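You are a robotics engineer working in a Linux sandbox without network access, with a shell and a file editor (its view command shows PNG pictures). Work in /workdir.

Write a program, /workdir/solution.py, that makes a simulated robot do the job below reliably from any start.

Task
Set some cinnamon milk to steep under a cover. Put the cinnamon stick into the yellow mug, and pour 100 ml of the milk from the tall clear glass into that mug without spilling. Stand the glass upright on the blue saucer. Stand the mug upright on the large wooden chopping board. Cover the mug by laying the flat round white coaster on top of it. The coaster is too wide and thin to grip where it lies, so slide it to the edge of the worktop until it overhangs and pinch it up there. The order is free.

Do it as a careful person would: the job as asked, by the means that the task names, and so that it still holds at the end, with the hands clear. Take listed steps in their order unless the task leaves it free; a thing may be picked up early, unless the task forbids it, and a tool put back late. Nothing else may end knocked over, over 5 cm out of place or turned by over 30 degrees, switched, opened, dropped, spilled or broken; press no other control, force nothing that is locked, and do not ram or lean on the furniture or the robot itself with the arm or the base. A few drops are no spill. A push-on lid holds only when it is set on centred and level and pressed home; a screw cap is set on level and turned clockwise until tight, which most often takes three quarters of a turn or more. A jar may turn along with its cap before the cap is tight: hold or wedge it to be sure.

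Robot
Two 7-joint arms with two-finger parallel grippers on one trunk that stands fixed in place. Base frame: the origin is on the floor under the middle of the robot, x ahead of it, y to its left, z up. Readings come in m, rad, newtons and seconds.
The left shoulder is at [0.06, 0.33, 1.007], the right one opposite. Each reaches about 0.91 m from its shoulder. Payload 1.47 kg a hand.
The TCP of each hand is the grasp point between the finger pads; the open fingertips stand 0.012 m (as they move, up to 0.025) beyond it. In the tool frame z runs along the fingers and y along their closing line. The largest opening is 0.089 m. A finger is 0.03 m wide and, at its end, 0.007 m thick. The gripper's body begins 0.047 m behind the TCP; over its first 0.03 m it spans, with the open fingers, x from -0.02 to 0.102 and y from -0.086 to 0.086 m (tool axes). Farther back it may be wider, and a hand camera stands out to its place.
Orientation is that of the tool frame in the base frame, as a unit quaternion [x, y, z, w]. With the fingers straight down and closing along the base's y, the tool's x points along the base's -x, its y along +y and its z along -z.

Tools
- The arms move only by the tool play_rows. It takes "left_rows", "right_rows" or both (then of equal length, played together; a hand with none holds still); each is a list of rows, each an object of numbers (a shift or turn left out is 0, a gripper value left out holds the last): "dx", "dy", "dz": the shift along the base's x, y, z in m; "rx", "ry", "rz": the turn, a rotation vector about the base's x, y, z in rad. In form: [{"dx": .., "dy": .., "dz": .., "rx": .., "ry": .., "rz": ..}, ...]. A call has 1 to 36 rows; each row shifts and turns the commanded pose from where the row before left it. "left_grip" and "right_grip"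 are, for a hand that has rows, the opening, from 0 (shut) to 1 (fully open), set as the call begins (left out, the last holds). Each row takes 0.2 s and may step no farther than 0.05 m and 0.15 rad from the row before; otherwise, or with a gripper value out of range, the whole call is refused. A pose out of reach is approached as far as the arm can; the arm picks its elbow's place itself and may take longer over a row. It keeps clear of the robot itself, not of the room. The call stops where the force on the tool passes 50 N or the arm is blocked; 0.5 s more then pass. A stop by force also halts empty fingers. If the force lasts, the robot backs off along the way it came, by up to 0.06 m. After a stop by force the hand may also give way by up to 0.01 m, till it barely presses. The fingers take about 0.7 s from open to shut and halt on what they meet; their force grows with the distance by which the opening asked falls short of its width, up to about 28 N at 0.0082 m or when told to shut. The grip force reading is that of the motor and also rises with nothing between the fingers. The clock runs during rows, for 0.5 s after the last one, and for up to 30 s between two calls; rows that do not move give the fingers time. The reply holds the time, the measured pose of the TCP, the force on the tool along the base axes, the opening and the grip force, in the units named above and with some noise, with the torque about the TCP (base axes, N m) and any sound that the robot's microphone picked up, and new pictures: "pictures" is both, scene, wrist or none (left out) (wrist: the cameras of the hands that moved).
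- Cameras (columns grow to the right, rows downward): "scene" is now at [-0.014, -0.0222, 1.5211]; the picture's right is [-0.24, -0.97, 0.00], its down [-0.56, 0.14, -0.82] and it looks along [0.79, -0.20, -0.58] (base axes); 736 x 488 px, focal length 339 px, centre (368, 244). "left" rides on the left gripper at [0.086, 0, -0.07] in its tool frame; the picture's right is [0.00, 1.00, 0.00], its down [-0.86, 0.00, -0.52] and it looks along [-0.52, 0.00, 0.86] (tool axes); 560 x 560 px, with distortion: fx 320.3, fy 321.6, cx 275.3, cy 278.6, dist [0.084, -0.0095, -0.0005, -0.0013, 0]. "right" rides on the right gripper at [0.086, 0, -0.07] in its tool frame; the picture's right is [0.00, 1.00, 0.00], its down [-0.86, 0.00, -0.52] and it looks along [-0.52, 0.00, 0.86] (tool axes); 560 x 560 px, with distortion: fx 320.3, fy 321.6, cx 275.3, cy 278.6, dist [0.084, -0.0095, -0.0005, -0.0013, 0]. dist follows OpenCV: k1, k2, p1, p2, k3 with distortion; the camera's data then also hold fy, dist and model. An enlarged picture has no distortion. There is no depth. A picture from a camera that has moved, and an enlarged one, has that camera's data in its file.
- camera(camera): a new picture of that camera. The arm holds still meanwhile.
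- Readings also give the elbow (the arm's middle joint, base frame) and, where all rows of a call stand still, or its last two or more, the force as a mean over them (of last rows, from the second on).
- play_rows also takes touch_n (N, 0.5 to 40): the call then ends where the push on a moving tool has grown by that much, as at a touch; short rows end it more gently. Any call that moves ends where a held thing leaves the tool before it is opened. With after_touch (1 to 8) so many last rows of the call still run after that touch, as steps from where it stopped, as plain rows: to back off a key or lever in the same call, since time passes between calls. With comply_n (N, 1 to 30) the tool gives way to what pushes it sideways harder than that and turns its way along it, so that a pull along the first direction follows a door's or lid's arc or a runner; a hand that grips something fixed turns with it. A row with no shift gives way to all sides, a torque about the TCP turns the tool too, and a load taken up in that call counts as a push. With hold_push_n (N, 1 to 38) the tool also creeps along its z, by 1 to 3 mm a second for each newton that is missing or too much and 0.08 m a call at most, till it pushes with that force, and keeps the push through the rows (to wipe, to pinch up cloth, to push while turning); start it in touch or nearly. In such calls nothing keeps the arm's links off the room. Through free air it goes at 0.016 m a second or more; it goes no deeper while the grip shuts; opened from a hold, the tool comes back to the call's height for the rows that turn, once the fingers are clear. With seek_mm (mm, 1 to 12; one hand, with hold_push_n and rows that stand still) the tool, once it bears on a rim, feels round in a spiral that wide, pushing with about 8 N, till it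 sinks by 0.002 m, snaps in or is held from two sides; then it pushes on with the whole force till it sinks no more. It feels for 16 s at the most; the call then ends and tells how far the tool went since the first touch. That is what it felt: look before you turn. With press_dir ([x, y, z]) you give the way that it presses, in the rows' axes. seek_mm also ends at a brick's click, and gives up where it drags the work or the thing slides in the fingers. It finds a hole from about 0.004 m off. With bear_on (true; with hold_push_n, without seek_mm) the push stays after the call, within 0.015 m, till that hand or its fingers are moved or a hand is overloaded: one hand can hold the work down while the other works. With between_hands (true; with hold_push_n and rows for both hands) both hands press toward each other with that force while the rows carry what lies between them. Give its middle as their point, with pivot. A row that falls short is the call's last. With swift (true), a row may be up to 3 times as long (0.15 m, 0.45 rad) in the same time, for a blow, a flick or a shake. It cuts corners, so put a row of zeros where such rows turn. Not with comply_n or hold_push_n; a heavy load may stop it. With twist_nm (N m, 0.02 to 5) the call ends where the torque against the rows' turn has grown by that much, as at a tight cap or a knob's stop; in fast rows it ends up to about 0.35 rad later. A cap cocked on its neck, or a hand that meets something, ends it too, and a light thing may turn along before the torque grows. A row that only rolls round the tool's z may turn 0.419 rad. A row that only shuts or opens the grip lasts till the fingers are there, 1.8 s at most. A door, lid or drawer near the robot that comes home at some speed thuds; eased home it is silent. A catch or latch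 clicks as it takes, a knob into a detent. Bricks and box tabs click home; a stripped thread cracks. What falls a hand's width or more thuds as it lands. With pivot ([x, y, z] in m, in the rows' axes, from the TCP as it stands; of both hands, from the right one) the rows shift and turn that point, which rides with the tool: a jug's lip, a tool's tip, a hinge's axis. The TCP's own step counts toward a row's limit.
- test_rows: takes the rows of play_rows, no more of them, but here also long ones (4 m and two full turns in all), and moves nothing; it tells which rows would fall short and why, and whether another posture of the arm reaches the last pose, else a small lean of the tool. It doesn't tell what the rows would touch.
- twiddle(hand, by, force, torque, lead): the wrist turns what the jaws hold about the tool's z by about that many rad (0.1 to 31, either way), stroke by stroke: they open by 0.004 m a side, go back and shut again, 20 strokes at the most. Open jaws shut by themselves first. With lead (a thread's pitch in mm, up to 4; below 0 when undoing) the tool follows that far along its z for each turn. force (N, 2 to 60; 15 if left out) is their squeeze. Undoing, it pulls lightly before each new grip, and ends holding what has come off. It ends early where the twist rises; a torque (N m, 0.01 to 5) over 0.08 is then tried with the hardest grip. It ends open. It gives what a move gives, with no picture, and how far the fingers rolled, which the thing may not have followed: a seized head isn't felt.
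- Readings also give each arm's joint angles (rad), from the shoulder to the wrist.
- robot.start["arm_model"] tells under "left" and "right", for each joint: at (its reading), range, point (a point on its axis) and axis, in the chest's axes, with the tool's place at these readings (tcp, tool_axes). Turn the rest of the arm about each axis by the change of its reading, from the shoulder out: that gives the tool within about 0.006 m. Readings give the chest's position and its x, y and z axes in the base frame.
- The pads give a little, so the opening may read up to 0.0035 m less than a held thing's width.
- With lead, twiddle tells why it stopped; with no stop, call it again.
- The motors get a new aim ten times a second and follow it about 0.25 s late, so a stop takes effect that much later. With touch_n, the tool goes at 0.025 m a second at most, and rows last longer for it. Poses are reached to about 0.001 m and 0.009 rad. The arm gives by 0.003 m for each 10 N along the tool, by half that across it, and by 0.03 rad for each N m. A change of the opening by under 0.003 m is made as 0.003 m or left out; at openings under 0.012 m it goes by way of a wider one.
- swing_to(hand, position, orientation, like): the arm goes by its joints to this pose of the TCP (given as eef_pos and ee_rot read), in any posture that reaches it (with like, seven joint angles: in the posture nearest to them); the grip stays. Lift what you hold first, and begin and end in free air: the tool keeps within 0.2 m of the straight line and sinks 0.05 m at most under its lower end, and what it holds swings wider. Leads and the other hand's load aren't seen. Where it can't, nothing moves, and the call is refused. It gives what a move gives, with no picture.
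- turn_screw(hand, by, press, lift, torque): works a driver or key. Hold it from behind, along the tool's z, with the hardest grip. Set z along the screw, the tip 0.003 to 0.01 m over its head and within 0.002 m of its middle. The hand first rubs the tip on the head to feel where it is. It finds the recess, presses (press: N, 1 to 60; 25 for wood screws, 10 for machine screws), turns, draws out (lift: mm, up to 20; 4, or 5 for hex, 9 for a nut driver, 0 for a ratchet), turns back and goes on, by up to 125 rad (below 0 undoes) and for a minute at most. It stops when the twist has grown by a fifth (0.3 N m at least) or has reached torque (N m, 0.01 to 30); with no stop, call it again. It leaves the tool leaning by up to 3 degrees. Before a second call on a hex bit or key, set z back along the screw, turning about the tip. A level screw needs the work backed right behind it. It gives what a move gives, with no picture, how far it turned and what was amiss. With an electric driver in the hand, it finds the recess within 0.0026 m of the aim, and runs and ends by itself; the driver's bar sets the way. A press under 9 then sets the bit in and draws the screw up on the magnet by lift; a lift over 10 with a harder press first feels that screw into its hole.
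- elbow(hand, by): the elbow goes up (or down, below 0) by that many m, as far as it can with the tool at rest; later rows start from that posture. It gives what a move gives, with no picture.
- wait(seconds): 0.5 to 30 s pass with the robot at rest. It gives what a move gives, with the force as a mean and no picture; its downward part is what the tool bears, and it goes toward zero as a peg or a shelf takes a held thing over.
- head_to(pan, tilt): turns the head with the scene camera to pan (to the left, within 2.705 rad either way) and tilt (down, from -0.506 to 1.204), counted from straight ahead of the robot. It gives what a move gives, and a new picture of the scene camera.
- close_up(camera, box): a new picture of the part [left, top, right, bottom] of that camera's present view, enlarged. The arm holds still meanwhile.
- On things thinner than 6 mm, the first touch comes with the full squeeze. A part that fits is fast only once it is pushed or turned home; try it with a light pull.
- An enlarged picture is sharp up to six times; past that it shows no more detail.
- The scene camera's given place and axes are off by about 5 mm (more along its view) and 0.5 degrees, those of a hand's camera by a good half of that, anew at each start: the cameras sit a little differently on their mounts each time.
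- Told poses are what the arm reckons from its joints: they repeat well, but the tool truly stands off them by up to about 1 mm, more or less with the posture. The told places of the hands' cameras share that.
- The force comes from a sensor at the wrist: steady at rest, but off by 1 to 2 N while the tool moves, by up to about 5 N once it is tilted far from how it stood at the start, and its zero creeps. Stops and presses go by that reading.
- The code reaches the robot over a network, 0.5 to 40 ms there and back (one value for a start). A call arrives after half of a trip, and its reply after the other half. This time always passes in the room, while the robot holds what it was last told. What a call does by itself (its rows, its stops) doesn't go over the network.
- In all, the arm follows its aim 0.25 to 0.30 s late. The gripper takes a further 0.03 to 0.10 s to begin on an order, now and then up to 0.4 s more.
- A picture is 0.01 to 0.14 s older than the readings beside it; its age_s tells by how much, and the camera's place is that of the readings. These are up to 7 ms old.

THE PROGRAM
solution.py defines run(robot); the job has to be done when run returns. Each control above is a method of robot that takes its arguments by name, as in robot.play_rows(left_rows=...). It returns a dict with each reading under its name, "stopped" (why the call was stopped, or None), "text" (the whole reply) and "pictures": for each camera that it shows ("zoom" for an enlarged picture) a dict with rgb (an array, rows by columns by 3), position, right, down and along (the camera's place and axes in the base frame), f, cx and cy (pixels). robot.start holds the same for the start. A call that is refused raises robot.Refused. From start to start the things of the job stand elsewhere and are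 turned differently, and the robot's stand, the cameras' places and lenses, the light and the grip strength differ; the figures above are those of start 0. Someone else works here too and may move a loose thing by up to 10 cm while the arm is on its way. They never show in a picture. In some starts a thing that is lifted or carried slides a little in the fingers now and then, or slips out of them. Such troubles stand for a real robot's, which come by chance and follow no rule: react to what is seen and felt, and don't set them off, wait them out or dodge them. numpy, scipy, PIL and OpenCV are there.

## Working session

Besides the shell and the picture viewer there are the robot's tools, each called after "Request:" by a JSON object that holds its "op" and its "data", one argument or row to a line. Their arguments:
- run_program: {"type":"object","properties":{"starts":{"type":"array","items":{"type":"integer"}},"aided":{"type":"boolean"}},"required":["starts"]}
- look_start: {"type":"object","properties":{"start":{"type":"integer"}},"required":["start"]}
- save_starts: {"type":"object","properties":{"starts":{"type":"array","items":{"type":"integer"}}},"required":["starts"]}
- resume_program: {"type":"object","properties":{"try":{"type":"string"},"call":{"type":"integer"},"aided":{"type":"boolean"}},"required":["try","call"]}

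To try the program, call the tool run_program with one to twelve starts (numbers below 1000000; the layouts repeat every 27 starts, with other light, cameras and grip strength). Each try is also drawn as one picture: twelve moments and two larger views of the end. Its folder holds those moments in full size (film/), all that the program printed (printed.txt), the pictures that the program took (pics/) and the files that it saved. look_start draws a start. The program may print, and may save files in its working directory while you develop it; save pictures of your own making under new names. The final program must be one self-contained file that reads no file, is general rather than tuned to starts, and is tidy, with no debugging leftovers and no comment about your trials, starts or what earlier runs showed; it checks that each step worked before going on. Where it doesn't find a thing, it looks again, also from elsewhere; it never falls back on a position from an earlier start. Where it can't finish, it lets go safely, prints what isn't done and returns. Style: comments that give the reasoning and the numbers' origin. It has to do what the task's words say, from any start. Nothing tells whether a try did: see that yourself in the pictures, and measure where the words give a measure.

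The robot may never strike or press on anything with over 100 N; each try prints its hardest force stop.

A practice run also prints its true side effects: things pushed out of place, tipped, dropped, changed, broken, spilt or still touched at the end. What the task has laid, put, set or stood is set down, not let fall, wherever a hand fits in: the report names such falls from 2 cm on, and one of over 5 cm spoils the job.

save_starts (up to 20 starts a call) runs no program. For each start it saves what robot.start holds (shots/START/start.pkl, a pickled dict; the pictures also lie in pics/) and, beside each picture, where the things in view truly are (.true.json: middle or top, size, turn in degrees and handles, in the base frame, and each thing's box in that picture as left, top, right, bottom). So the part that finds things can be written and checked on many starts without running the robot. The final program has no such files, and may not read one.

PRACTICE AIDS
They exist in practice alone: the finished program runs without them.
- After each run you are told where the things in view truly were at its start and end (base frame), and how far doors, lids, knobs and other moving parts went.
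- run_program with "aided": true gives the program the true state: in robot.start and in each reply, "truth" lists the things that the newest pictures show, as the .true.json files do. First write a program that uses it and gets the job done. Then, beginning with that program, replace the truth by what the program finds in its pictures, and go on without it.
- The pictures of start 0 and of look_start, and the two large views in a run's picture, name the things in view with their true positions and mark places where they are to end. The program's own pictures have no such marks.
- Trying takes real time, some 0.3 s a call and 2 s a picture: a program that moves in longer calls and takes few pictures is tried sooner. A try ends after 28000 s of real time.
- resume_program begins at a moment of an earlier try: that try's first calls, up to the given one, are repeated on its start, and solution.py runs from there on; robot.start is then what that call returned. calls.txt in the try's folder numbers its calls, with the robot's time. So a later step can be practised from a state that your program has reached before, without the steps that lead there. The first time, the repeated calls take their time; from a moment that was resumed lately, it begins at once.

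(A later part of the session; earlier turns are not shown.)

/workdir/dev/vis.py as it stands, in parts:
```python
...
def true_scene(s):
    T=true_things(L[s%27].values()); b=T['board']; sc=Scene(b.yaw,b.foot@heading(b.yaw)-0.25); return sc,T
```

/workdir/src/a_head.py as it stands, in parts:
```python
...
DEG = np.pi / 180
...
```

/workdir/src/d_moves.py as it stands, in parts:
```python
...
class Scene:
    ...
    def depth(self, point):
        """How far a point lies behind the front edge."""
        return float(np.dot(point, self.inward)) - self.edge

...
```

```bash
cd /workdir; sed -n 1,280p src/g_job.py
```

```text
# ---------------------------------------------------------------------------------------------
# The job
# ---------------------------------------------------------------------------------------------

# What a hand holds, with the choices that have been made for it.
Held = namedtuple("Held", "name hand choice")

UNDONE = {"mug": "the mug is not on the board", "milk": "the milk is not poured",
          "glass": "the glass is not on the saucer", "stick": "the stick is not in the mug",
          "coaster": "the mug is not covered"}


class Job:
    def __init__(self, robot):
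        self.body = Body(robot)
        self.eyes = Eyes(self.body)
        self.scene = self.eyes.scene
        self.moves = Moves(self.scene, self.body.arms)
        self.busy = set(HANDS)      # the arms that are not parked
        self.held = None
        self.tried = []             # the orientations in which the present step has been begun
        self.stick_let_go = False   # whether the stick has been let go inside the mug

    # ----- getting about -----

    def planner(self, hand, leeway=0.0, **further):
        arms, other = self.body.arms, HANDS[1 - HANDS.index(hand)]
        resting = robot_obstacles(arms, hand, parked(arms[other], other, self.scene))
        return Planner(hand, arms[hand], {**self.scene.obstacles(), **resting, **further}, leeway)

    def plans(self, stages, breadth, hands=HANDS):
        """Plans for a whole step, by either arm from any posture, best first."""
        return sorted((plan for hand in hands for plan in
                       self.planner(hand).search(stages, self.body.joints(hand), {}, True, breadth)),
                      key=lambda plan: plan.cost)

    def onward(self, hand, stages, choice):
        """The legs and choices of the next stage, such that the later ones can follow from it."""
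        # A fresh look may put a thing a few millimetres nearer to the hand than it was planned for.
        for breadth, leeway in ((20, 0.0), (120, 0.0), (120, 0.005)):
            plans = self.planner(hand, leeway).search(stages, self.body.joints(hand), choice, False, breadth)
            if plans:
                return plans[0].stages[0]
        raise Trouble(f"the {hand} arm has no clear way on from where it is")

    def way_to(self, hand, joints):
        """Postures through which an arm can swing clear to the given one, or None."""
        start, rest = self.body.joints(hand), parked(self.body.arms[hand], hand, self.scene)
        # Besides the straight way: with the shoulder raised halfway, folded, and by the parked posture.
        vias = [(start + joints) / 2 - (0, lift, 0, 0, 0, 0, 0) for lift in (0.3, 0.6, 0.9)]
        vias += [np.r_[(start[0] + joints[0]) / 2, rest[1:]], rest]
        # Things may be moved unseen, so a way higher than the tallest of them comes first.
        for planner in (self.planner(hand, unseen=self.scene.slab(0.0, 2.0, TOP + GLASS_HEIGHT)),
                        self.planner(hand)):
            for way in [[joints]] + [[via, joints] for via in vias]:
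                if all(planner.swing_clearance(a, b[None], OPEN)[0] > 0.015
                       for a, b in zip([start] + way, way)):
                    return way
        return None

    def park(self, hands=HANDS):
        for hand in hands:
            if hand in self.busy:
                rest = parked(self.body.arms[hand], hand, self.scene)
                for posture in self.way_to(hand, rest) or [rest]:
                    self.body.swing(hand, posture)
                self.busy.discard(hand)

    def begin(self, stages, hands=HANDS):
        """Swing the best-placed arm to where a step begins, with the other one parked."""
        for breadth in (30, 150):
            for plan in self.plans(stages, breadth, hands):
                way = self.way_to(plan.hand, plan.first)
                if way:
                    self.park([hand for hand in HANDS if hand != plan.hand])
                    self.busy.add(plan.hand)
                    self.body.grip(plan.hand, plan.stages[0][0][0].width)
                    for posture in way:
                        self.body.swing(plan.hand, posture)
                    trace("begin", plan.hand, plan.cost, plan.first, len(way))
                    return plan.hand
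        raise NoWay("neither arm has a clear way")

    # ----- looking about -----

    def look_out(self, point, wanted=(), hands=HANDS):
        """Look down at a point with a hand's camera. Returns the names of the things that show."""
        try:
            return self.eyes.look_round(self.begin([partial(self.moves.look_out, point)], hands), wanted)
        except NoWay:
            return set()

    def survey(self):
        """Find everything afresh: with the head, then from close above, then along the whole worktop."""
        scene = self.scene
        self.park()
        glimpsed = self.eyes.survey()
        wanted = set(FINDERS) - (glimpsed & {"board"}) - ({"stick"} if scene.spiced else set())
        # Over the open worktop each hand's camera also gets a clear sight of its own fingers.
        middle = np.mean([scene.things[name].foot for name in glimpsed] or [UP], axis=0)
        for hand in HANDS:
            for depth in (0.28, 0.36):
                if not self.eyes.calibrated(hand):
                    wanted -= self.look_out(middle + scene.inward * (depth - scene.depth(middle)), wanted, [hand])
        for name in FINDERS:
            if name in wanted and name in scene.things:
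                wanted -= self.look_out(scene.things[name].foot, wanted)
        for along in (0.15, -0.15, 0.45, -0.45, 0.7, -0.7):
            for depth in (0.12, 0.32):
                if wanted - glimpsed:
                    wanted -= self.look_out(scene.inward * (scene.edge + depth) + scene.leftward * along, wanted)
        scene.missing = wanted - glimpsed - ({"mug"} if scene.covered() else set())
        # A stick that was let go in the mug and lies nowhere else is hidden by the mug's wall.
        if "stick" in scene.missing and self.stick_let_go:
            scene.spice()

    def find(self, hand, name):
        """Look at a thing that has to be there. Returns by how much its place has changed."""
        change = self.eyes.look_at(hand, name)
        if change is None:
            raise Trouble(f"the {name} is not where it was")
        return change

    def moved(self, hand, name):
        """Whether what the held thing is brought to has moved; the hand may well hide it."""
        return (self.eyes.look_at(hand, name, (self.held.name, self.held.choice["grip"])) or 0.0) > 0.02

    # ----- taking hold -----

    def reach(self, name, stages):
        """Do a step's first stage, which ends just before a thing, and see that it is still there."""
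        stages = [partial(self.moves.afresh, list(self.tried), stages[0])] + stages[1:]
        hand = self.begin(stages)
        self.tried.append(self.body.pose(hand)[1])
        self.eyes.look_round(hand)
        for _ in range(3):
            legs, choice = self.onward(hand, stages, {})
            self.body.move(hand, legs)
            if self.find(hand, name) < 0.02:
                return hand, choice
        raise Trouble(f"the {name} does not stay where it is seen")

    def close_on(self, hand, name, choice):
        # The full squeeze comes 0.0082 under a thing's width. Asking for no less than that keeps
        # the jaws from shoving the thing about, should it slip from between them.
        found = self.body.grip(hand, WIDTHS[name] - 0.011)
        trace("grip", name, found, self.body.readings[hand + "_finger_force"])
        if abs(found - WIDTHS[name] + 0.001) > 0.0045:
            raise Trouble(f"the jaws shut to {found:.3f} m, which is not the {name}")
        self.held = Held(name, hand, choice)
        self.body.trail = [self.body.shifted(hand, 0)]

    def still_held(self):
        name, hand, _ = self.held
        if abs(self.body.width(hand) - WIDTHS[name] + 0.001) > 0.0045:
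            self.held = None
            raise Trouble(f"the {name} has slipped out of the fingers")

    def let_go(self, hand, opening):
        self.body.grip(hand, opening)
        self.held = None

    # ----- the mug and the glass -----

    def regard(self, hand, name, choice):
        """See how the held vessel sits in the fingers now."""
        self.still_held()
        seen = self.eyes.seat(hand, name, choice["grip"])
        grip, (place, frame) = seen or choice["grip"], self.body.pose(hand)
        choice = {**choice, "grip": grip, "seen": bool(seen), "foot": place + frame @ grip.foot,
                  "azimuth": bearing(frame @ grip.frame[:, 0])}
        self.held = Held(name, hand, choice)
        return choice

    def secure(self, hand, name, choice):
        """As regard, but a vessel that has slid far is not taken any further."""
        choice = self.regard(hand, name, choice)
        slide, twist = slip(choice["first grip"], choice["grip"])
        if not choice["seen"] or slide > 0.016 or twist > 7 * DEG:
            raise Trouble(f"the {name} has slid in the fingers")
        return choice

    def gauge(self, hand):
        """Measure the milk in the glass before the hand, from higher up if need be."""
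        for _ in range(3):
            if self.eyes.gauge(hand):
                return True
            self.body.move(hand, [self.body.shifted(hand, UP * 0.02)])
        return False

    def pick_vessel(self, name, later):
        take = partial(self.moves.take_vessel, name)
        hand, choice = self.reach(name, [partial(self.moves.reach_vessel, name), take] + later)
        if name == "glass" and not self.gauge(hand) and self.scene.milk is None:
            raise Trouble("the milk's surface does not show")
        (before, around), choice = self.onward(hand, [take] + later, choice)
        self.body.move(hand, [before])
        if self.body.feel(hand, [around], 6.0):
            raise Trouble(f"the fingers met something on their way round the {name}")
        self.body.move(hand, [around])
        self.close_on(hand, name, choice)
        choice = self.regard(hand, name, choice)
        choice["first grip"] = choice["grip"]
        self.body.move(hand, [self.body.shifted(hand, UP * 0.02)], CAREFUL)
        return hand, self.secure(hand, name, choice)

    def convey(self, hand, name, stages, choice, check):
        """Carry a vessel through a stage, all but its last leg, and stop to look at any jolt.

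        A vessel that slips lands and drags, which changes the force by about its weight, 3 N.
        """
        for _ in range(6):
            legs, planned = self.onward(hand, stages, choice)
            jolted = self.body.feel(hand, legs[:-1], 2.8)
            trace("convey", name, jolted, self.body.readings["time_s"], self.body.readings[hand + "_force"], self.body.readings[hand + "_finger_force"])
            if not jolted:
                return check(hand, name, planned), planned["foot"]
            self.body.call("wait", seconds=1.0)
            choice = check(hand, name, choice)
        raise Trouble(f"the {name} keeps meeting something")

    def stand(self, hand, name, spot, choice):
        """Lower the held vessel onto a spot, let go, withdraw, and see that it stands there."""
        axes = turn(UP * choice["azimuth"])
        over, under = (carrying(choice["grip"], spot + UP * rise, axes, 0) for rise in (0.012, -0.012))
        self.body.feel(hand, [over], 2.8)
        if not self.body.feel(hand, [under], 2.5, 0.0015):
            raise Trouble(f"the {name} met nothing to stand on")
        trace("stood", name, self.body.pose(hand)[0] - under.place - UP * 0.012, self.body.readings[hand + "_force"])
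        self.eyes.expect(name, Thing(spot, choice["azimuth"] + choice["handle"]))
        self.let_go(hand, OPEN)
        legs, _ = self.onward(hand, [partial(self.moves.leave_vessel, name)],
                              {**choice, "leg": self.body.shifted(hand, 0)})
        self.body.move(hand, legs[:1], CAREFUL)
        self.body.move(hand, [self.body.shifted(hand, UP * 0.04)])
        self.find(hand, name)
        if name == "glass":
            self.gauge(hand)
        self.body.move(hand, legs[1:])

    def put_stages(self, name, spots):
        return [partial(self.moves.put_vessel, name, spots), partial(self.moves.leave_vessel, name)]

    def deliver(self, hand, name, spots, base, choice):
        """Take the held vessel to the best of the spots on a base, which may have been moved meanwhile."""
        for _ in range(3):
            choice, aim = self.convey(hand, name, self.put_stages(name, spots()), choice, self.secure)
            if not self.moved(hand, base):
                spot = min((spot for spot, _ in spots()), key=lambda spot: flat(spot - aim))
                return self.stand(hand, name, spot, choice)
        raise Trouble(f"the {base} does not stay where it is seen")

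    def mug_to_board(self):
        hand, choice = self.pick_vessel("mug", self.put_stages("mug", self.moves.board_spots()))
        self.deliver(hand, "mug", self.moves.board_spots, "board", choice)

    def glass_to_saucer(self):
        hand, choice = self.pick_vessel("glass", self.put_stages("glass", self.moves.saucer_spots()))
        self.deliver(hand, "glass", self.moves.saucer_spots, "saucer", choice)

    # ----- pouring -----

    def tilt(self, hand, choice):
        return np.arccos(min(1.0, (self.body.pose(hand)[1] @ choice["grip"].frame)[2, 2]))

    def tip(self, hand, choice, end, knee=MOST_TILT):
        """Turn the glass about its lip: 12 degrees a second, but 3.5 beyond a knee, where milk runs."""
        start = self.tilt(hand, choice)
        tilts = np.r_[np.arange(0.0, knee, 2.5 * DEG), np.arange(knee, MOST_TILT, 0.7 * DEG)]
        tilts = tilts[(tilts > min(start, end)) & (tilts < max(start, end))]
        # Going back is done twice as fast, which cuts the stream off cleanly.
        tilts = np.r_[tilts if end > start else tilts[::-2], end]
        self.body.move(hand, [self.moves.tipped(choice, tilt) for tilt in tilts], CAREFUL, eased=False)

    def pour(self, hand, choice):
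        """Tip the glass until what is to stay in it stands level with its lip."""
        scene = self.scene
        keep = max(scene.filled - DOSE, 0.0)
        knee, end = tilt_that_keeps(scene.milk) - 9 * DEG, tilt_that_keeps(keep)
        try:
```

```bash
cd /workdir; sed -n 280,560p src/g_job.py
```

```text
        try:
            # A last look before any milk runs. A glass that has slid may also have turned by more
            # than can be seen, and too much milk cannot be taken back, so it is gripped anew.
            self.tip(hand, choice, knee, knee)
            if slip(choice["first grip"], self.regard(hand, "glass", choice)["grip"])[0] > 0.003:
                raise Trouble("the glass has slid in the fingers")
            if self.moved(hand, "mug"):
                raise Trouble("the mug is no longer under the glass's lip")
            # A degree is 6 ml and the arm misses by up to half a degree; a short last move makes that up.
            self.tip(hand, choice, end - 1.5 * DEG, knee)
            trace("tilt", (end - 1.5 * DEG) / DEG, self.tilt(hand, choice) / DEG)
            self.tip(hand, choice, end, knee)
            self.body.call("wait", seconds=4.0)
            trace("tilt", end / DEG, self.tilt(hand, choice) / DEG, "keep", keep, "slant", choice["slant"] / DEG)
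            self.still_held()
            scene.milk = keep
        finally:
            self.tip(hand, choice, 0.0, knee)

    def pour_milk(self):
        """Pour and stand the glass on the saucer. Its gauging there tells whether more has to follow."""
        later = [self.moves.bring_glass, self.moves.tip_glass]
        later += self.put_stages("glass", self.moves.saucer_spots())
        hand, choice = self.pick_vessel("glass", later)
        if not self.scene.poured():
            for _ in range(3):
                choice, _ = self.convey(hand, "glass", later, choice, self.secure)
                if not self.moved(hand, "mug"):
                    break
            else:
                raise Trouble("the mug does not stay where it is seen")
            self.pour(hand, choice)
            choice = self.secure(hand, "glass", choice)
        self.deliver(hand, "glass", self.moves.saucer_spots, "saucer", choice)

    # ----- the stick -----

    def stick_to_mug(self):
        stages = [self.moves.reach_stick, self.moves.take_stick, self.moves.bring_stick, self.moves.put_stick]
        hand, choice = self.reach("stick", stages)
        (over, down, lifted, raised), choice = self.onward(hand, stages[1:], choice)
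        self.body.move(hand, [over, down._replace(place=down.place + UP * 0.008)])
        if not self.body.feel(hand, [down._replace(place=down.place - UP * 0.006)], 3.0, 0.0012):
            raise Trouble("the fingertips did not meet the worktop beside the stick")
        trace("stick touch", self.body.pose(hand)[0] - down.place, self.body.readings[hand + "_force"])
        self.body.move(hand, [self.body.shifted(hand, UP * 0.0015)])
        self.close_on(hand, "stick", choice)
        self.body.move(hand, [lifted, raised])
        for _ in range(3):
            self.still_held()
            legs, choice = self.onward(hand, stages[2:], choice)
            self.body.move(hand, legs)
            self.still_held()
            if not self.moved(hand, "mug"):
                break
        else:
            raise Trouble("the mug does not stay where it is seen")
        (over, inside, out, high), choice = self.onward(hand, stages[3:], choice)
        self.body.move(hand, [over])
        touched = self.body.feel(hand, [inside], 2.5)
        trace("stick in", touched, self.body.pose(hand)[0] - inside.place, self.body.readings[hand + "_force"])
        if touched and self.body.pose(hand)[0][2] > inside.place[2] + 0.025:
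            raise Trouble("the stick met something on its way into the mug")
        self.let_go(hand, STICK_WIDTH + 0.007)
        self.stick_let_go = True
        del self.scene.things["stick"]
        self.body.move(hand, [out], CAREFUL)
        self.eyes.look_round(hand)
        self.body.move(hand, [high])
        if not self.scene.spiced:
            self.look_out(self.scene.things["mug"].foot)
        if not self.scene.spiced:
            raise Trouble("the stick does not show in the mug")

    # ----- the coaster -----

    def cover_stages(self):
        return [self.moves.reach_overhang, self.moves.pinch_coaster, self.moves.bring_coaster,
                self.moves.lay_coaster]

    def overhang_places(self):
        """Places along the edge from which the coaster can be pinched and laid on, with their costs."""
        scene, coaster, places = self.scene, self.scene.things["coaster"], []
        for aside in (0.0, 0.04, -0.04, 0.09, -0.09, 0.15, -0.15):
            along = coaster.foot @ scene.leftward + aside
            scene.things["coaster"] = Thing(scene.overhang(along), 0.0)
            places += [(along, plan.cost + 4 * abs(aside)) for plan in self.plans(self.cover_stages(), 12)[:1]]
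        scene.things["coaster"] = coaster
        return places

    def overhangs(self):
        """Whether the lower finger has 0.008 of room between the worktop and where it is to pinch."""
        return self.scene.covered() or self.scene.depth(self.scene.things["coaster"].foot) < PINCH_RADIUS - 0.008

    def slide_coaster(self):
        stages = [self.moves.reach_coaster, partial(self.moves.slide_coaster, self.overhang_places())]
        hand, choice = self.reach("coaster", stages)
        (over, down, drawn, off, high), choice = self.onward(hand, stages[1:], choice)
        self.body.move(hand, [over])
        if not self.body.feel(hand, [down._replace(place=down.place - UP * 0.004)], 3.0, 0.0012):
            raise Trouble("the fingertips did not meet the coaster")
        trace("press", self.body.pose(hand)[0] - down.place, self.body.readings[hand + "_force"])
        # The rubber tips grip the coaster better than it grips the worktop, at any push.
        slide = self.body.shifted(hand, at_height(drawn.place - down.place, 0.0))
        stopped = self.body.play(hand, self.body.steps_through(hand, [slide], (0.01, 0.1), True),
                                 hold_push_n=6.0, press_dir=[0, 0, -1])
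        trace("drawn", stopped, self.body.pose(hand)[0] - drawn.place, self.body.readings[hand + "_force"])
        self.eyes.expect("coaster", Thing(choice["foot"], 0.0))
        self.body.move(hand, [self.body.shifted(hand, off.place - drawn.place), high])
        self.look_out(choice["foot"] + self.scene.inward * 0.03)

    def cover_mug(self):
        stages = self.cover_stages()
        hand, choice = self.reach("coaster", stages)
        if not self.overhangs():
            raise Trouble("the coaster no longer overhangs")
        (before, around, lifted), choice = self.onward(hand, stages[1:], choice)
        self.body.move(hand, [before])
        if self.body.feel(hand, [around], 3.0, 0.004):
            raise Trouble("the fingers met something on their way round the coaster")
        self.body.move(hand, [around])
        self.close_on(hand, "coaster", choice)
        self.body.move(hand, [lifted], CAREFUL)
        for _ in range(3):
            self.still_held()
            place, frame = self.body.pose(hand)
            legs, choice = self.onward(hand, stages[2:], {**choice, "foot": place + frame @ choice["grip"].foot})
            self.body.move(hand, legs, CAREFUL)
            self.still_held()
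            if not self.moved(hand, "mug"):
                break
        else:
            raise Trouble("the mug does not stay where it is seen")
        (over, laid, back, high), choice = self.onward(hand, stages[3:], choice)
        self.body.move(hand, [over], CAREFUL)
        touched = self.body.feel(hand, [laid._replace(place=laid.place - UP * 0.004)], 2.0, 0.0012)
        trace("laid", touched, self.body.pose(hand)[0] - laid.place, self.body.readings[hand + "_force"])
        if not touched:
            raise Trouble("the coaster did not meet the mug's rim")
        self.let_go(hand, 0.025)
        self.eyes.expect("coaster", Thing(self.scene.things["mug"].foot + UP * MUG_HEIGHT, 0.0))
        self.body.move(hand, [back], CAREFUL)
        self.body.move(hand, [high])

    # ----- the whole -----

    def put_down(self):
        """Stand a held vessel on the nearest free spot; take the stick or the coaster back."""
        self.still_held()
        name, hand, choice = self.held
        if name in SIDE_GRIPS:
            choice = self.regard(hand, name, choice)
            stages = self.put_stages(name, self.scene.free_spots(name, choice["foot"]))
            choice, spot = self.convey(hand, name, stages, choice, self.regard)
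            self.stand(hand, name, spot, choice)
        else:
            origin, *trail = self.body.trail
            self.body.move(hand, trail[::-1] + [origin._replace(place=origin.place + UP * 0.015)], CAREFUL)
            self.body.feel(hand, [origin], 2.5, 0.0015)
            self.let_go(hand, PINCH_OPENING)

    def clear_hands(self):
        """Put down what is held, then take the hands back and up, out of whatever they may be round."""
        for attempt in range(4):
            try:
                if self.held and attempt:
                    self.body.move(self.held.hand, [self.body.shifted(self.held.hand, UP * 0.03)], CAREFUL)
                if self.held:
                    self.put_down()
            except Trouble as trouble:
                print(f"Trouble: {trouble}.")
        if self.held:
            self.body.feel(self.held.hand, [self.body.shifted(self.held.hand, -UP * 0.3)], 3.0, 0.003)
            self.let_go(self.held.hand, OPEN)
        for hand in self.busy:
            place, frame = self.body.pose(hand)
            if place[2] < HIGH - 0.02:
                wide = self.body.width(hand) > 0.05
                self.body.grip(hand, OPEN if wide else max(self.body.width(hand), 0.025))
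                # Level fingers may lie under something; steep ones have nothing over them.
                back = place + (UP * 0.01 - at_height(frame[:, 2], 0) * STAND_OFF if wide or frame[2, 2] > -0.2
                                else UP * 0.05)
                self.body.move(hand, [Leg(back, frame, OPEN), self.moves.overhead(hand, back, frame, OPEN)], CAREFUL)

    def lacks(self):
        """The parts of the job that do not hold, as far as is known."""
        scene, things = self.scene, self.scene.things

        def on(upper, lower, reach):
            return scene.knows(upper, lower) and flat(things[upper].foot - things[lower].foot) < reach

        # The saucer's well and the coaster's brim leave the glass and the mug 0.015 and 0.025 of play.
        holds = {"mug": scene.knows("mug", "board") and scene.on_board(things["mug"].foot, MUG_RADIUS + 0.03),
                 "milk": scene.poured(), "glass": on("glass", "saucer", 0.014), "stick": scene.spiced,
                 "coaster": on("coaster", "mug", 0.015)}
        return {part for part in holds if not holds[part]}

    def next_steps(self):
        """The steps that may come next, best first; a later one may clear the way for an earlier."""
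        scene, lacks = self.scene, self.lacks()
        is_open = scene.knows("mug") and not scene.covered()
        overhangs = scene.knows("coaster") and self.overhangs()
        can_place = is_open and scene.knows("board")
        # As a last resort, a mug that was pushed aside on the board goes back to where it is handiest.
        astray = can_place and all(flat(spot - scene.things["mug"].foot) > 0.02
                                   for spot, _ in self.moves.board_spots())
        steps = ((self.mug_to_board, "mug" in lacks and can_place),
                 (self.stick_to_mug, "stick" in lacks and is_open and scene.knows("stick")),
                 (self.pour_milk, "milk" in lacks and is_open and scene.knows("glass", "saucer")),
                 (self.glass_to_saucer, "glass" in lacks and scene.knows("glass", "saucer")),
                 (self.cover_mug, lacks == {"coaster"} and overhangs),
                 (self.slide_coaster, is_open and scene.knows("coaster")
                  and (lacks == {"coaster"} or not overhangs)),
                 (self.mug_to_board, "mug" not in lacks and astray))
        return [step for step, due in steps if due]

    def advance(self):
        """Do the first step for which there is a way. Returns whether there was one."""
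        for step in self.next_steps():
            try:
                trace("STEP", step.__name__, self.body.readings["time_s"])
                step()
                self.tried.clear()
                return True
            except NoWay:
                trace("NOWAY")
                continue
        return False

    def work(self):
        """One round: look at everything, then go on from step to step. Returns whether any was done."""
        self.clear_hands()
        self.survey()
        steps = 0
        while steps < 8 and self.advance():
            steps += 1
        return steps > 0

    def do(self):
        """Work in rounds until a fresh look leaves nothing to do; a trouble only ends its round."""
        for _ in range(16):
            try:
                if not self.work():
                    break
            except Trouble as trouble:
                print(f"Trouble: {trouble}.")
                trace("TROUBLE", trouble, self.body.readings["time_s"])
        try:
            self.clear_hands()
            self.park()
        except Trouble as trouble:
            print(f"Trouble: {trouble}.")
        if self.lacks():
            print("Not done: " + "; ".join(UNDONE[part] for part in UNDONE if part in self.lacks()) + ".")
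        else:
            print(f"Done: {self.scene.filled - self.scene.milk:.0f} ml of milk steep under the coaster.")


def run(robot):
    try:
        job = Job(robot)
    except Trouble as trouble:
        print(f"Nothing is done: {trouble}.")
    else:
        job.do()
```

```bash
cd /workdir; cat dev/t36.py dev/vis.py dev/logger.py dev/ed.py build.py; cat dev/plansim.py; ls runs | tail -30
```

```text
exec(open('vis.py').read())
import itertools
for run in sorted(glob.glob('../runs/02[1567]_start*')):
    run=run.split('/')[-1]; s=int(run.split('start')[1])
    st=pickle.load(open('/workdir/shots/%s/start.pkl'%s,'rb')); arms={h:Arm(st,h) for h in HANDS}
    R=[r for r in looks(run) if r['cam']=='scene' and r['tag']=='survey']; sc,T=true_scene(s); b=T['board'].foot@sc.leftward
    for k in range(0,len(R)-3,4):
        sc=Scene(*R[k]['edge']); V=[]
        for r in R[k:k+4]:
            v=View(r['pic'])
            for h in HANDS:
                place,_,points,axes=arms[h].forward(r['joints'][h][None]); c,rad=arm_spheres(arms[h],points,axes)
                chain=np.vstack([points[0,:6],place])
                v.hide(np.vstack([spheres(c[0,3:],rad[3:]+0.01),spheres(np.linspace(chain[:-1],chain[1:],5),0.07)]))
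            V.append(v)
        ends=worktop_middle(V,Patch(sc.inward*sc.edge,sc.facing,(0.045,1.2),0.01))+np.array([-0.59,0.59])
        e=Eyes.__new__(Eyes); e.scene=sc; e.doubts={}; out=''
        for v in V:
            g=e.sight(v,'board',sc.inward*(sc.edge+0.25)+sc.leftward*ends.mean(),(0.3,(ends[1]-ends[0])/2),FINDERS['board']._replace(least=-1))
            out+=' %.2f(%.0f,%.0f°)'%(g.score,1000*flat(g.thing.foot-T['board'].foot),((g.thing.yaw-T['board'].yaw)/DEG+90)%180-90)
        print(run,k,np.round(ends,2),np.round(ends-b,2),out)
import sys,pickle,glob,time,numpy as np
import os
files=['a_head.py','b_geometry.py','c_plan.py','d_moves.py']+sorted(f for f in os.listdir('/workdir/src') if f.startswith('e') and f.endswith('.py'))
for f in files: exec(compile(open('/workdir/src/'+f).read(),'/workdir/src/'+f,'exec'))
np.set_printoptions(precision=4,suppress=True,linewidth=170)
def trace(*a): pass
NAMES={'board':'large chopping board','mug':'yellow mug','glass':'tall glass','saucer':'saucer','coaster':'coaster','stick':'cinnamon stick'}
def true_things(truth):
    out={}
    for t in truth or []:
        for n,k in NAMES.items():
            if t['name']==k:
                y=np.radians(t['yaw'])
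                if n=='board': c=at_height(t.get('top',t.get('centre')),TOP)
                else:
                    c=np.array(t['centre'],float); c[2]-=t['size'][2]/2
                    if n=='mug': c-=0.0175*heading(y)
                out[n]=Thing(c,y)
    return out
def looks(pattern,tags=None,name=None):
    for f in sorted(glob.glob('/workdir/runs/'+pattern+'/looks.pkl')):
        with open(f,'rb') as h:
            i=0
            while True:
                try: r=pickle.load(h)
                except EOFError: break
                i+=1
                if (tags and r['tag'] not in tags) or (name and r.get('name')!=name): continue
                r['pic']['rgb']=cv2.imdecode(r['pic']['rgb'],1); r['run']=f.split('/')[-2]; r['id']=r['run'].replace('_start','_')+':%d'%i; r['T']=true_things(r['truth'])
                yield r
def sheet(ims,cols,H,out='/workdir/v/a.png',labels=None):
    o=[]
    for i,im in enumerate(ims):
        im=np.clip(im,0,255).astype(np.uint8)
        if im.ndim==2: im=np.dstack([im]*3)
        s=H/im.shape[0]; im=np.ascontiguousarray(cv2.resize(im,(int(im.shape[1]*s),H),interpolation=cv2.INTER_AREA if s<1 else cv2.INTER_CUBIC)[...,::-1])
        if labels: cv2.putText(im,str(labels[i]),(3,12),0,0.4,(0,0,0),3);cv2.putText(im,str(labels[i]),(3,12),0,0.4,(0,255,255),1)
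        o.append(im)
    rows=[np.hstack(o[i:i+cols]) for i in range(0,len(o),cols)]; W=max(r.shape[1] for r in rows)
    cv2.imwrite(out,np.vstack([np.pad(r,((0,0),(0,W-r.shape[1]),(0,0))) for r in rows]))
L=pickle.load(open('/workdir/dev/layouts.pkl','rb'))
def true_scene(s):
    T=true_things(L[s%27].values()); b=T['board']; sc=Scene(b.yaw,b.foot@heading(b.yaw)-0.25); return sc,T


# ---- development only: log every picture with the program's state, and the truth if aided
import pickle, traceback, time as _time
NAMES={'board':'large chopping board','mug':'yellow mug','glass':'tall glass','saucer':'saucer','coaster':'coaster','stick':'cinnamon stick'}
_call=Body.call; _job=[]
def _logged(s,control,**kw):
    r=_call(s,control,**kw)
    for cam,p in (r.get('pictures') or {}).items():
        pic=dict(p); pic['rgb']=cv2.imencode('.png',p['rgb'])[1]; j=_job[0] if _job else None
        st=[f.name for f in traceback.extract_stack()]
        rec=dict(tag=[n for n in st if n in('look_round','look_at','seat','gauge','survey','find_worktop')][-1],stack=st[st.index('run')+1:-2],cam=cam,pic=pic,truth=r.get('truth'),time=s.readings['time_s'],
                 poses={h:s.pose(h) for h in HANDS},widths={h:s.width(h) for h in HANDS},joints={h:s.joints(h) for h in HANDS})
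        if j: rec.update(prior={n:tuple(t) for n,t in j.scene.things.items()},edge=(j.scene.facing,j.scene.edge),shifts=dict(j.eyes.shifts),doubts=dict(j.eyes.doubts),
                         name=j.held and j.held.name,grip=j.held and tuple(j.held.choice['grip']))
        with open('looks.pkl','ab') as f: pickle.dump(rec,f)
        _logged.n+=1; trace('PIC',_logged.n,cam,'/'.join(rec['stack'][2:]),'t=%.1f'%rec['time'])
    return r
_logged.n=0; Body.call=_logged
def run(robot):
    j=Job(robot); _job.append(j); j.do()
    trace('END',j.body.readings['time_s'],'cpu',_time.process_time(),{n:np.round(t.foot,4).tolist() for n,t in j.scene.things.items()})
def sub(f,a,b,n=1):
    s=open('/workdir/src/'+f).read(); assert s.count(a)>=1,(f,a); assert n==0 or s.count(a)==n,(f,a,s.count(a)); open('/workdir/src/'+f,'w').write(s.replace(a,b))
def between(f,a,b,new):
    s=open('/workdir/src/'+f).read(); i=s.index(a); j=s.index(b,i) if b else len(s); open('/workdir/src/'+f,'w').write(s[:i]+new+s[j:])
import sys,re
mode=sys.argv[1]
R=lambda f:open('/workdir/'+f).read()
parts=[R('src/'+f) for f in('a_head.py','b_geometry.py','c_plan.py','d_moves.py')]
if mode=='aided': parts+=[R('dev/aided_eyes.py')]
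else: parts+=[R('src/'+f) for f in('e1_view.py','e2_find.py','e3_fit.py','e4_eyes.py')]
parts+=[R('src/f_body.py'),R('src/g_job.py')]
s=parts[0]+'\n\n\n'.join(p.strip('\n') for p in parts[1:])+'\n'
if mode=='final':
    s=''.join(l for l in s.splitlines(True) if not re.match(r'\s*trace\(',l))
else:
    s+='''

np.set_printoptions(precision=4,suppress=True,linewidth=170)
def trace(*a):
    t=" ".join(map(str,[round(float(x),4) if isinstance(x,float) else x for x in a]))
    open("trace.txt","a").write(t+"\\n")
'''
    if mode=='dev': s+=R('dev/logger.py')
    for f in sys.argv[2:]: s+=R(f)
open('/workdir/solution.py','w').write(s)
compile(s,'solution','exec'); print(len(s.splitlines()),'lines')
# offline: the job's planning with perfect eyes; one thing may be moved just before it is used
exec(open('/workdir/dev/vis.py').read())
for f in('f_body.py','g_job.py'): exec(compile(open('/workdir/src/'+f).read(),f,'exec'))
class FB:
    def __init__(s,st): s.arms={h:Arm(st,h) for h in HANDS}; s.readings={'time_s':0}
    def joints(s,h): return s.q[h]
class Sim(Job):
    def __init__(s,lay,seed):
        st=pickle.load(open(f'/workdir/shots/{lay}/start.pkl','rb')); s.body=FB(st); s.scene,T=true_scene(lay); s.scene.things=dict(T); s.scene.edge+=0.01
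        s.moves=Moves(s.scene,s.body.arms); s.body.q={h:parked(s.body.arms[h],h,s.scene) for h in HANDS}; s.tried=[]; s.log=[]; s.scene.filled=s.scene.milk=160; s.held=None
        s.rng=np.random.default_rng(seed*100+lay); s.target=None if seed==0 else ['mug','glass','stick','coaster','saucer','mug2'][(seed+lay)%6]; s.home=dict(T)
    def shove(s,name,key=None):
        if s.target!=(key or name): return
        s.target=None; sc=s.scene; t=sc.things[name]
        r={'mug':0.041,'glass':0.032,'stick':0.02,'coaster':0.066,'saucer':0.065}[name]
        others=[p for n,p in sc.obstacles().items() if n in sc.things and n!=name and not(n=='board' and key)]
        for _ in range(200):
            p=t.foot+heading(s.rng.uniform(0,7))*s.rng.uniform(0.05,0.1)
            pts=[p]+([p+heading(t.yaw)*0.035] if name=='mug' else [p+heading(t.yaw)*0.03,p-heading(t.yaw)*0.03] if name=='stick' else [])
            if sc.depth(p)>r and sc.depth(p)<0.42 and gaps(others,np.array(pts)[None]+UP*0.003,0.0).min()>r+0.01 and (not key or sc.on_board(p,0.045)):
                sc.things[name]=Thing(p,t.yaw); s.log.append('MOVE %s %s'%(name,np.round(p-t.foot,2)[:2])); return
    def plan(s,label,stages):
        for b in(30,150):
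            P=s.plans(stages,b)
            for p in P:
                if s.way_to(p.hand,p.first): s.log.append('%s %s%.1f%s'%(label,p.hand[0],p.cost,'*'*(b>30))); return p
        s.log.append(label+' NONE'); raise NoWay()
    def vessel(s,label,name,later):
        p=s.plan(label,[partial(s.moves.reach_vessel,name),partial(s.moves.take_vessel,name)]+later)
        s.scene.things[name]=Thing(p.choice['foot'],p.choice['azimuth']+p.choice['handle'])
    def mug_to_board(s): s.shove('mug'); s.vessel('mug','mug',s.put_stages('mug',s.moves.board_spots()))
    def glass_to_saucer(s): s.vessel('glass','glass',s.put_stages('glass',s.moves.saucer_spots()))
    def set_aside(s,name,spots): s.vessel('aside-'+name,name,s.put_stages(name,spots))
    def pour_milk(s):
        s.shove('glass'); s.shove('saucer'); s.shove('mug','mug2')
        s.vessel('pour','glass',[s.moves.bring_glass,s.moves.tip_glass]+s.put_stages('glass',s.moves.saucer_spots())); s.scene.milk=60
    def stick_to_mug(s): s.shove('stick'); s.plan('stick',[s.moves.reach_stick,s.moves.take_stick,s.moves.bring_stick,s.moves.put_stick]); s.scene.spice()
    def slide_coaster(s):
        s.shove('coaster'); p=s.plan('slide',[s.moves.reach_coaster,partial(s.moves.slide_coaster,s.overhang_places())]); s.scene.things['coaster']=Thing(p.choice['foot'],0)
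    def cover_mug(s): s.plan('cover',s.cover_stages()); s.scene.things['coaster']=Thing(s.scene.things['mug'].foot+UP*MUG_HEIGHT,0)
    def go(s):
        n=0
        while n<12 and s.advance(): n+=1
        return ('OK  ' if not s.lacks() else 'FAIL')+' '+' | '.join(s.log)
if __name__=='__main__':
    for a in sys.argv[1:]:
        lay,seed=map(int,a.split(':')); t=time.time(); print(a,Sim(lay,seed).go(),'%.0fs'%(time.time()-t),flush=True)
017_start23
017_start3
017_start5
017_start6
017_start9
018_start0
019_start5
020_start5
021_start0
021_start4
022_start0
023_start4
024_start4
025_start0
025_start1
025_start2
025_start4
026_start11
026_start16
026_start20
026_start25
026_start7
027_start10
027_start2
027_start3
027_start5
027_start6
027_start7
027_start8
027_start9
```

```bash
cd /workdir; for r in runs/02[57]_start*; do echo == $r; grep "sight board" $r/trace.txt | awk '{printf "%s(%s) ", substr($3,1,4), substr($4,1,5)}'; echo; done; cd dev; cat > t38.py <<'E'
exec(open('vis.py').read())
for s in range(27):
    sc,T=true_scene(s); b=T['board'].foot@sc.leftward
    print(s,'%4.0f'%(sc.facing/DEG),'board along %.2f'%b,' '.join('%s(%.2f,%.2f)'%(n[:3],T[n].foot@sc.leftward-b,sc.depth(T[n].foot)) for n in T if n!='board'))
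E
python t38.py
```

```text
== runs/025_start0
0.66(0.031) 0.81(0.032) 0.01(0.026) 0.01(0.025) 0.66(0.031) 0.80(0.032) -0.0(0.035) -0.0(0.031) 0.88(0.009) 0.44(0.002) 0.81(0.031) 0.83(0.002) 0.94(0.003) 0.8(0.016) 0.62(0.039) 0.50(0.031) 0.72(0.032) -0.0(0.032) -0.0(0.032) 0.73(0.004) 
== runs/025_start1
0.45(0.040) 0.78(0.025) 0.80(0.025) 0.27(0.029) 0.45(0.002) 0.71(0.025) 0.84(0.003) 0.81(0.003) 0.92(0.007) 0.42(0.042) 0.72(0.025) 0.74(0.025) -0.0(0.049) 0.72(0.004) 
== runs/025_start2
0.42(0.038) 0.81(0.024) 0.84(0.025) 0.0(0.049) 0.88(0.003) 0.88(0.004) 0.93(0.013) 0.84(0.005) 0.36(0.039) 0.86(0.024) 0.90(0.025) -0.0(0.049) 0.91(0.004) 
== runs/025_start4
0.45(0.041) 0.69(0.024) 0.78(0.025) 0.01(0.035) 0.84(0.003) 0.90(0.004) 0.79(0.007) 0.71(0.015) 0.79(0.010) 0.72(0.014) 0.71(0.015) 0.38(0.042) 0.75(0.025) 0.82(0.025) -0.0(0.047) 0.94(0.004) 0.9(0.004) 0.88(0.007) 0.37(0.042) 0.75(0.024) 0.81(0.025) -0.0(0.046) 0.93(0.004) 0.83(0.010) 0.38(0.042) 0.61(0.024) 0.65(0.025) -0.0(0.046) 0.70(0.004) 
== runs/027_start10
0.59(0.031) 0.66(0.032) 0.36(0.030) 0.45(0.032) 0.74(0.015) 0.79(0.016) 0.60(0.032) 0.67(0.032) 0.19(0.030) 0.27(0.032) 0.74(0.004) 0.85(0.003) 0.88(0.004) 0.58(0.004) 0.76(0.004) 0.93(0.005) 0.86(0.003) 0.92(0.005) 0.55(0.031) 0.62(0.032) 0.17(0.035) 0.27(0.032) 0.76(0.004) 0.85(0.004) 0.75(0.003) 0.81(0.008) 0.41(0.031) 0.49(0.032) 0.15(0.035) 0.27(0.032) 0.54(0.003) -0.0(0.008) -0.0(0.012) 0.21(0.010) 0.74(0.01) 
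== runs/027_start2
0.42(0.038) 0.81(0.024) 0.84(0.025) 0.0(0.048) 0.89(0.003) 0.88(0.004) 0.36(0.039) 0.85(0.024) 0.89(0.025) -0.0(0.049) 0.94(0.004) 0.96(0.006) 0.87(0.004) 0.86(0.016) 0.88(0.010) 0.88(0.015) 0.41(0.013) 0.84(0.005) 0.87(0.011) 0.37(0.04) 0.73(0.024) 0.75(0.025) -0.0(0.049) 0.71(0.004) 
== runs/027_start3
0.47(0.040) 0.61(0.024) 0.76(0.024) 0.18(0.024) 0.73(0.006) 0.84(0.003) 0.90(0.004) 0.60(0.004) 0.84(0.004) 0.72(0.019) 0.87(0.007) 0.38(0.040) 0.49(0.024) 0.64(0.024) -0.0(0.018) 0.68(0.004) 
== runs/027_start5
0.57(0.031) 0.72(0.032) 0.39(0.024) 0.47(0.031) 0.83(0.006) 0.81(0.005) 0.96(0.004) 0.83(0.006) 0.79(0.010) 0.47(0.003) 0.58(0.032) 0.91(0.004) 0.88(0.005) 0.87(0.008) 0.53(0.031) 0.69(0.032) 0.15(0.024) 0.26(0.033) 0.92(0.003) 0.95(0.004) 
== runs/027_start6
0.73(0.035) 0.48(0.022) 0.57(0.023) 0.24(0.033) 0.73(0.035) 0.38(0.022) 0.45(0.023) 0.07(0.031) 0.73(0.004) 0.49(0.004) 0.46(0.036) 0.64(0.035) 0.47(0.022) 0.47(0.023) -0.0(0.048) 0.73(0.009) 0.86(0.009) 0.74(0.009) 0.64(0.008) 0.65(0.035) 0.47(0.022) 0.47(0.023) -0.0(0.043) 0.73(0.009) 0.86(0.009) 0.73(0.009) 0.64(0.008) 
== runs/027_start7
0.41(0.035) 0.58(0.024) 0.81(0.025) 0.0(0.047) 0.74(0.006) 0.61(0.007) 0.67(0.003) 0.91(0.004) 0.91(0.004) 0.39(0.017) 0.78(0.012) 0.59(0.019) 0.87(0.007) 0.86(0.011) 0.34(0.035) 0.47(0.024) 0.70(0.025) -0.1(0.049) 0.72(0.004) 
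== runs/027_start8
0.43(0.040) 0.66(0.025) 0.78(0.025) -0.0(0.048) 0.35(0.042) 0.67(0.025) 0.78(0.025) -0.0(0.046) 0.89(0.005) 0.84(0.002) 0.87(0.004) 0.94(0.005) 0.92(0.004) 0.79(0.007) 0.36(0.041) 0.62(0.025) 0.80(0.025) -0.0(0.048) 0.88(0.004) 0.89(0.005) 0.82(0.007) 0.78(0.024) 0.88(0.008) 0.78(0.031) 0.37(0.041) 0.54(0.025) 0.65(0.025) -0.0(0.046) 0.68(0.004) 
== runs/027_start9
0.42(0.038) 0.58(0.024) 0.76(0.025) 0.09(0.035) 0.86(0.003) 0.89(0.004) 0.61(0.006) 0.67(0.004) 0.71(0.004) 0.48(0.003) 0.22(0.024) 0.68(0.004) 0.32(0.037) 0.47(0.024) 0.65(0.025) -0.0(0.050) 0.78(0.005) 
0    0 board along -0.58 sti(0.45,0.26) mug(0.23,0.27) gla(0.70,0.32) sau(0.73,0.09) coa(0.43,0.07)
1    0 board along -0.08 sti(0.43,0.10) mug(0.22,0.27) gla(0.48,0.25) sau(0.65,0.08) coa(0.28,0.12)
2    0 board along -0.13 sti(0.42,0.28) mug(0.29,0.30) gla(0.67,0.23) sau(0.50,0.18) coa(0.26,0.14)
3    0 board along -0.03 sti(0.22,0.07) mug(0.29,0.30) gla(0.67,0.25) sau(0.53,0.07) coa(0.29,0.17)
4    0 board along -0.08 sti(0.62,0.17) mug(0.29,0.30) gla(0.40,0.24) sau(0.46,0.10) coa(0.27,0.13)
5   45 board along -0.58 sti(0.54,0.25) mug(0.27,0.25) gla(0.66,0.41) sau(0.72,0.08) coa(0.28,0.11)
6  -45 board along -0.08 sti(0.39,0.24) mug(0.28,0.30) gla(0.65,0.12) sau(0.50,0.19) coa(0.32,0.10)
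7    0 board along -0.08 sti(0.43,0.04) mug(0.29,0.30) gla(0.55,0.27) sau(0.59,0.11) coa(0.27,0.09)
8    0 board along -0.08 sti(0.25,0.22) mug(0.40,0.25) gla(0.71,0.24) sau(0.66,0.08) coa(0.33,0.12)
9    0 board along -0.08 sti(0.41,0.19) mug(0.29,0.30) gla(0.53,0.17) sau(0.70,0.21) coa(0.28,0.09)
10   45 board along -0.58 sti(0.40,0.25) mug(0.28,0.30) gla(0.66,0.40) sau(0.68,0.09) coa(0.28,0.10)
11    0 board along -0.08 sti(0.62,0.12) mug(0.29,0.30) gla(0.64,0.22) sau(0.44,0.07) coa(0.28,0.17)
12   45 board along -0.58 sti(0.54,0.23) mug(0.28,0.30) gla(0.69,0.29) sau(0.69,0.10) coa(0.25,0.11)
13    0 board along -0.08 sti(0.32,0.22) mug(0.29,0.30) gla(0.70,0.25) sau(0.63,0.07) coa(0.27,0.10)
14    0 board along -0.03 sti(0.60,0.09) mug(0.29,0.30) gla(0.53,0.24) sau(0.72,0.14) coa(0.29,0.16)
15    0 board along -0.03 sti(0.52,0.27) mug(0.29,0.25) gla(0.63,0.20) sau(0.48,0.11) coa(0.27,0.07)
16    0 board along -0.03 sti(0.39,0.27) mug(0.29,0.30) gla(0.51,0.13) sau(0.68,0.21) coa(0.27,0.07)
17   45 board along -0.58 sti(0.49,0.22) mug(0.28,0.30) gla(0.69,0.37) sau(0.58,0.08) coa(0.31,0.11)
18    0 board along -0.58 sti(0.57,0.26) mug(0.27,0.26) gla(0.43,0.25) sau(0.58,0.10) coa(0.31,0.12)
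19    0 board along -0.03 sti(0.48,0.21) mug(0.33,0.26) gla(0.50,0.15) sau(0.66,0.15) coa(0.27,0.09)
20    0 board along -0.08 sti(0.41,0.10) mug(0.29,0.30) gla(0.63,0.23) sau(0.57,0.09) coa(0.27,0.15)
21    0 board along -0.58 sti(0.50,0.07) mug(0.29,0.30) gla(0.49,0.17) sau(0.70,0.24) coa(0.30,0.14)
22    0 board along -0.03 sti(0.52,0.04) mug(0.29,0.30) gla(0.66,0.20) sau(0.52,0.21) coa(0.26,0.10)
23    0 board along -0.58 sti(0.39,0.20) mug(0.29,0.30) gla(0.58,0.10) sau(0.72,0.17) coa(0.29,0.06)
24    0 board along -0.13 sti(0.39,0.10) mug(0.27,0.25) gla(0.59,0.27) sau(0.56,0.09) coa(0.27,0.09)
25    0 board along -0.08 sti(0.40,0.14) mug(0.29,0.30) gla(0.46,0.25) sau(0.61,0.18) coa(0.28,0.08)
26   45 board along -0.58 sti(0.41,0.05) mug(0.33,0.27) gla(0.67,0.40) sau(0.54,0.10) coa(0.27,0.10)
```

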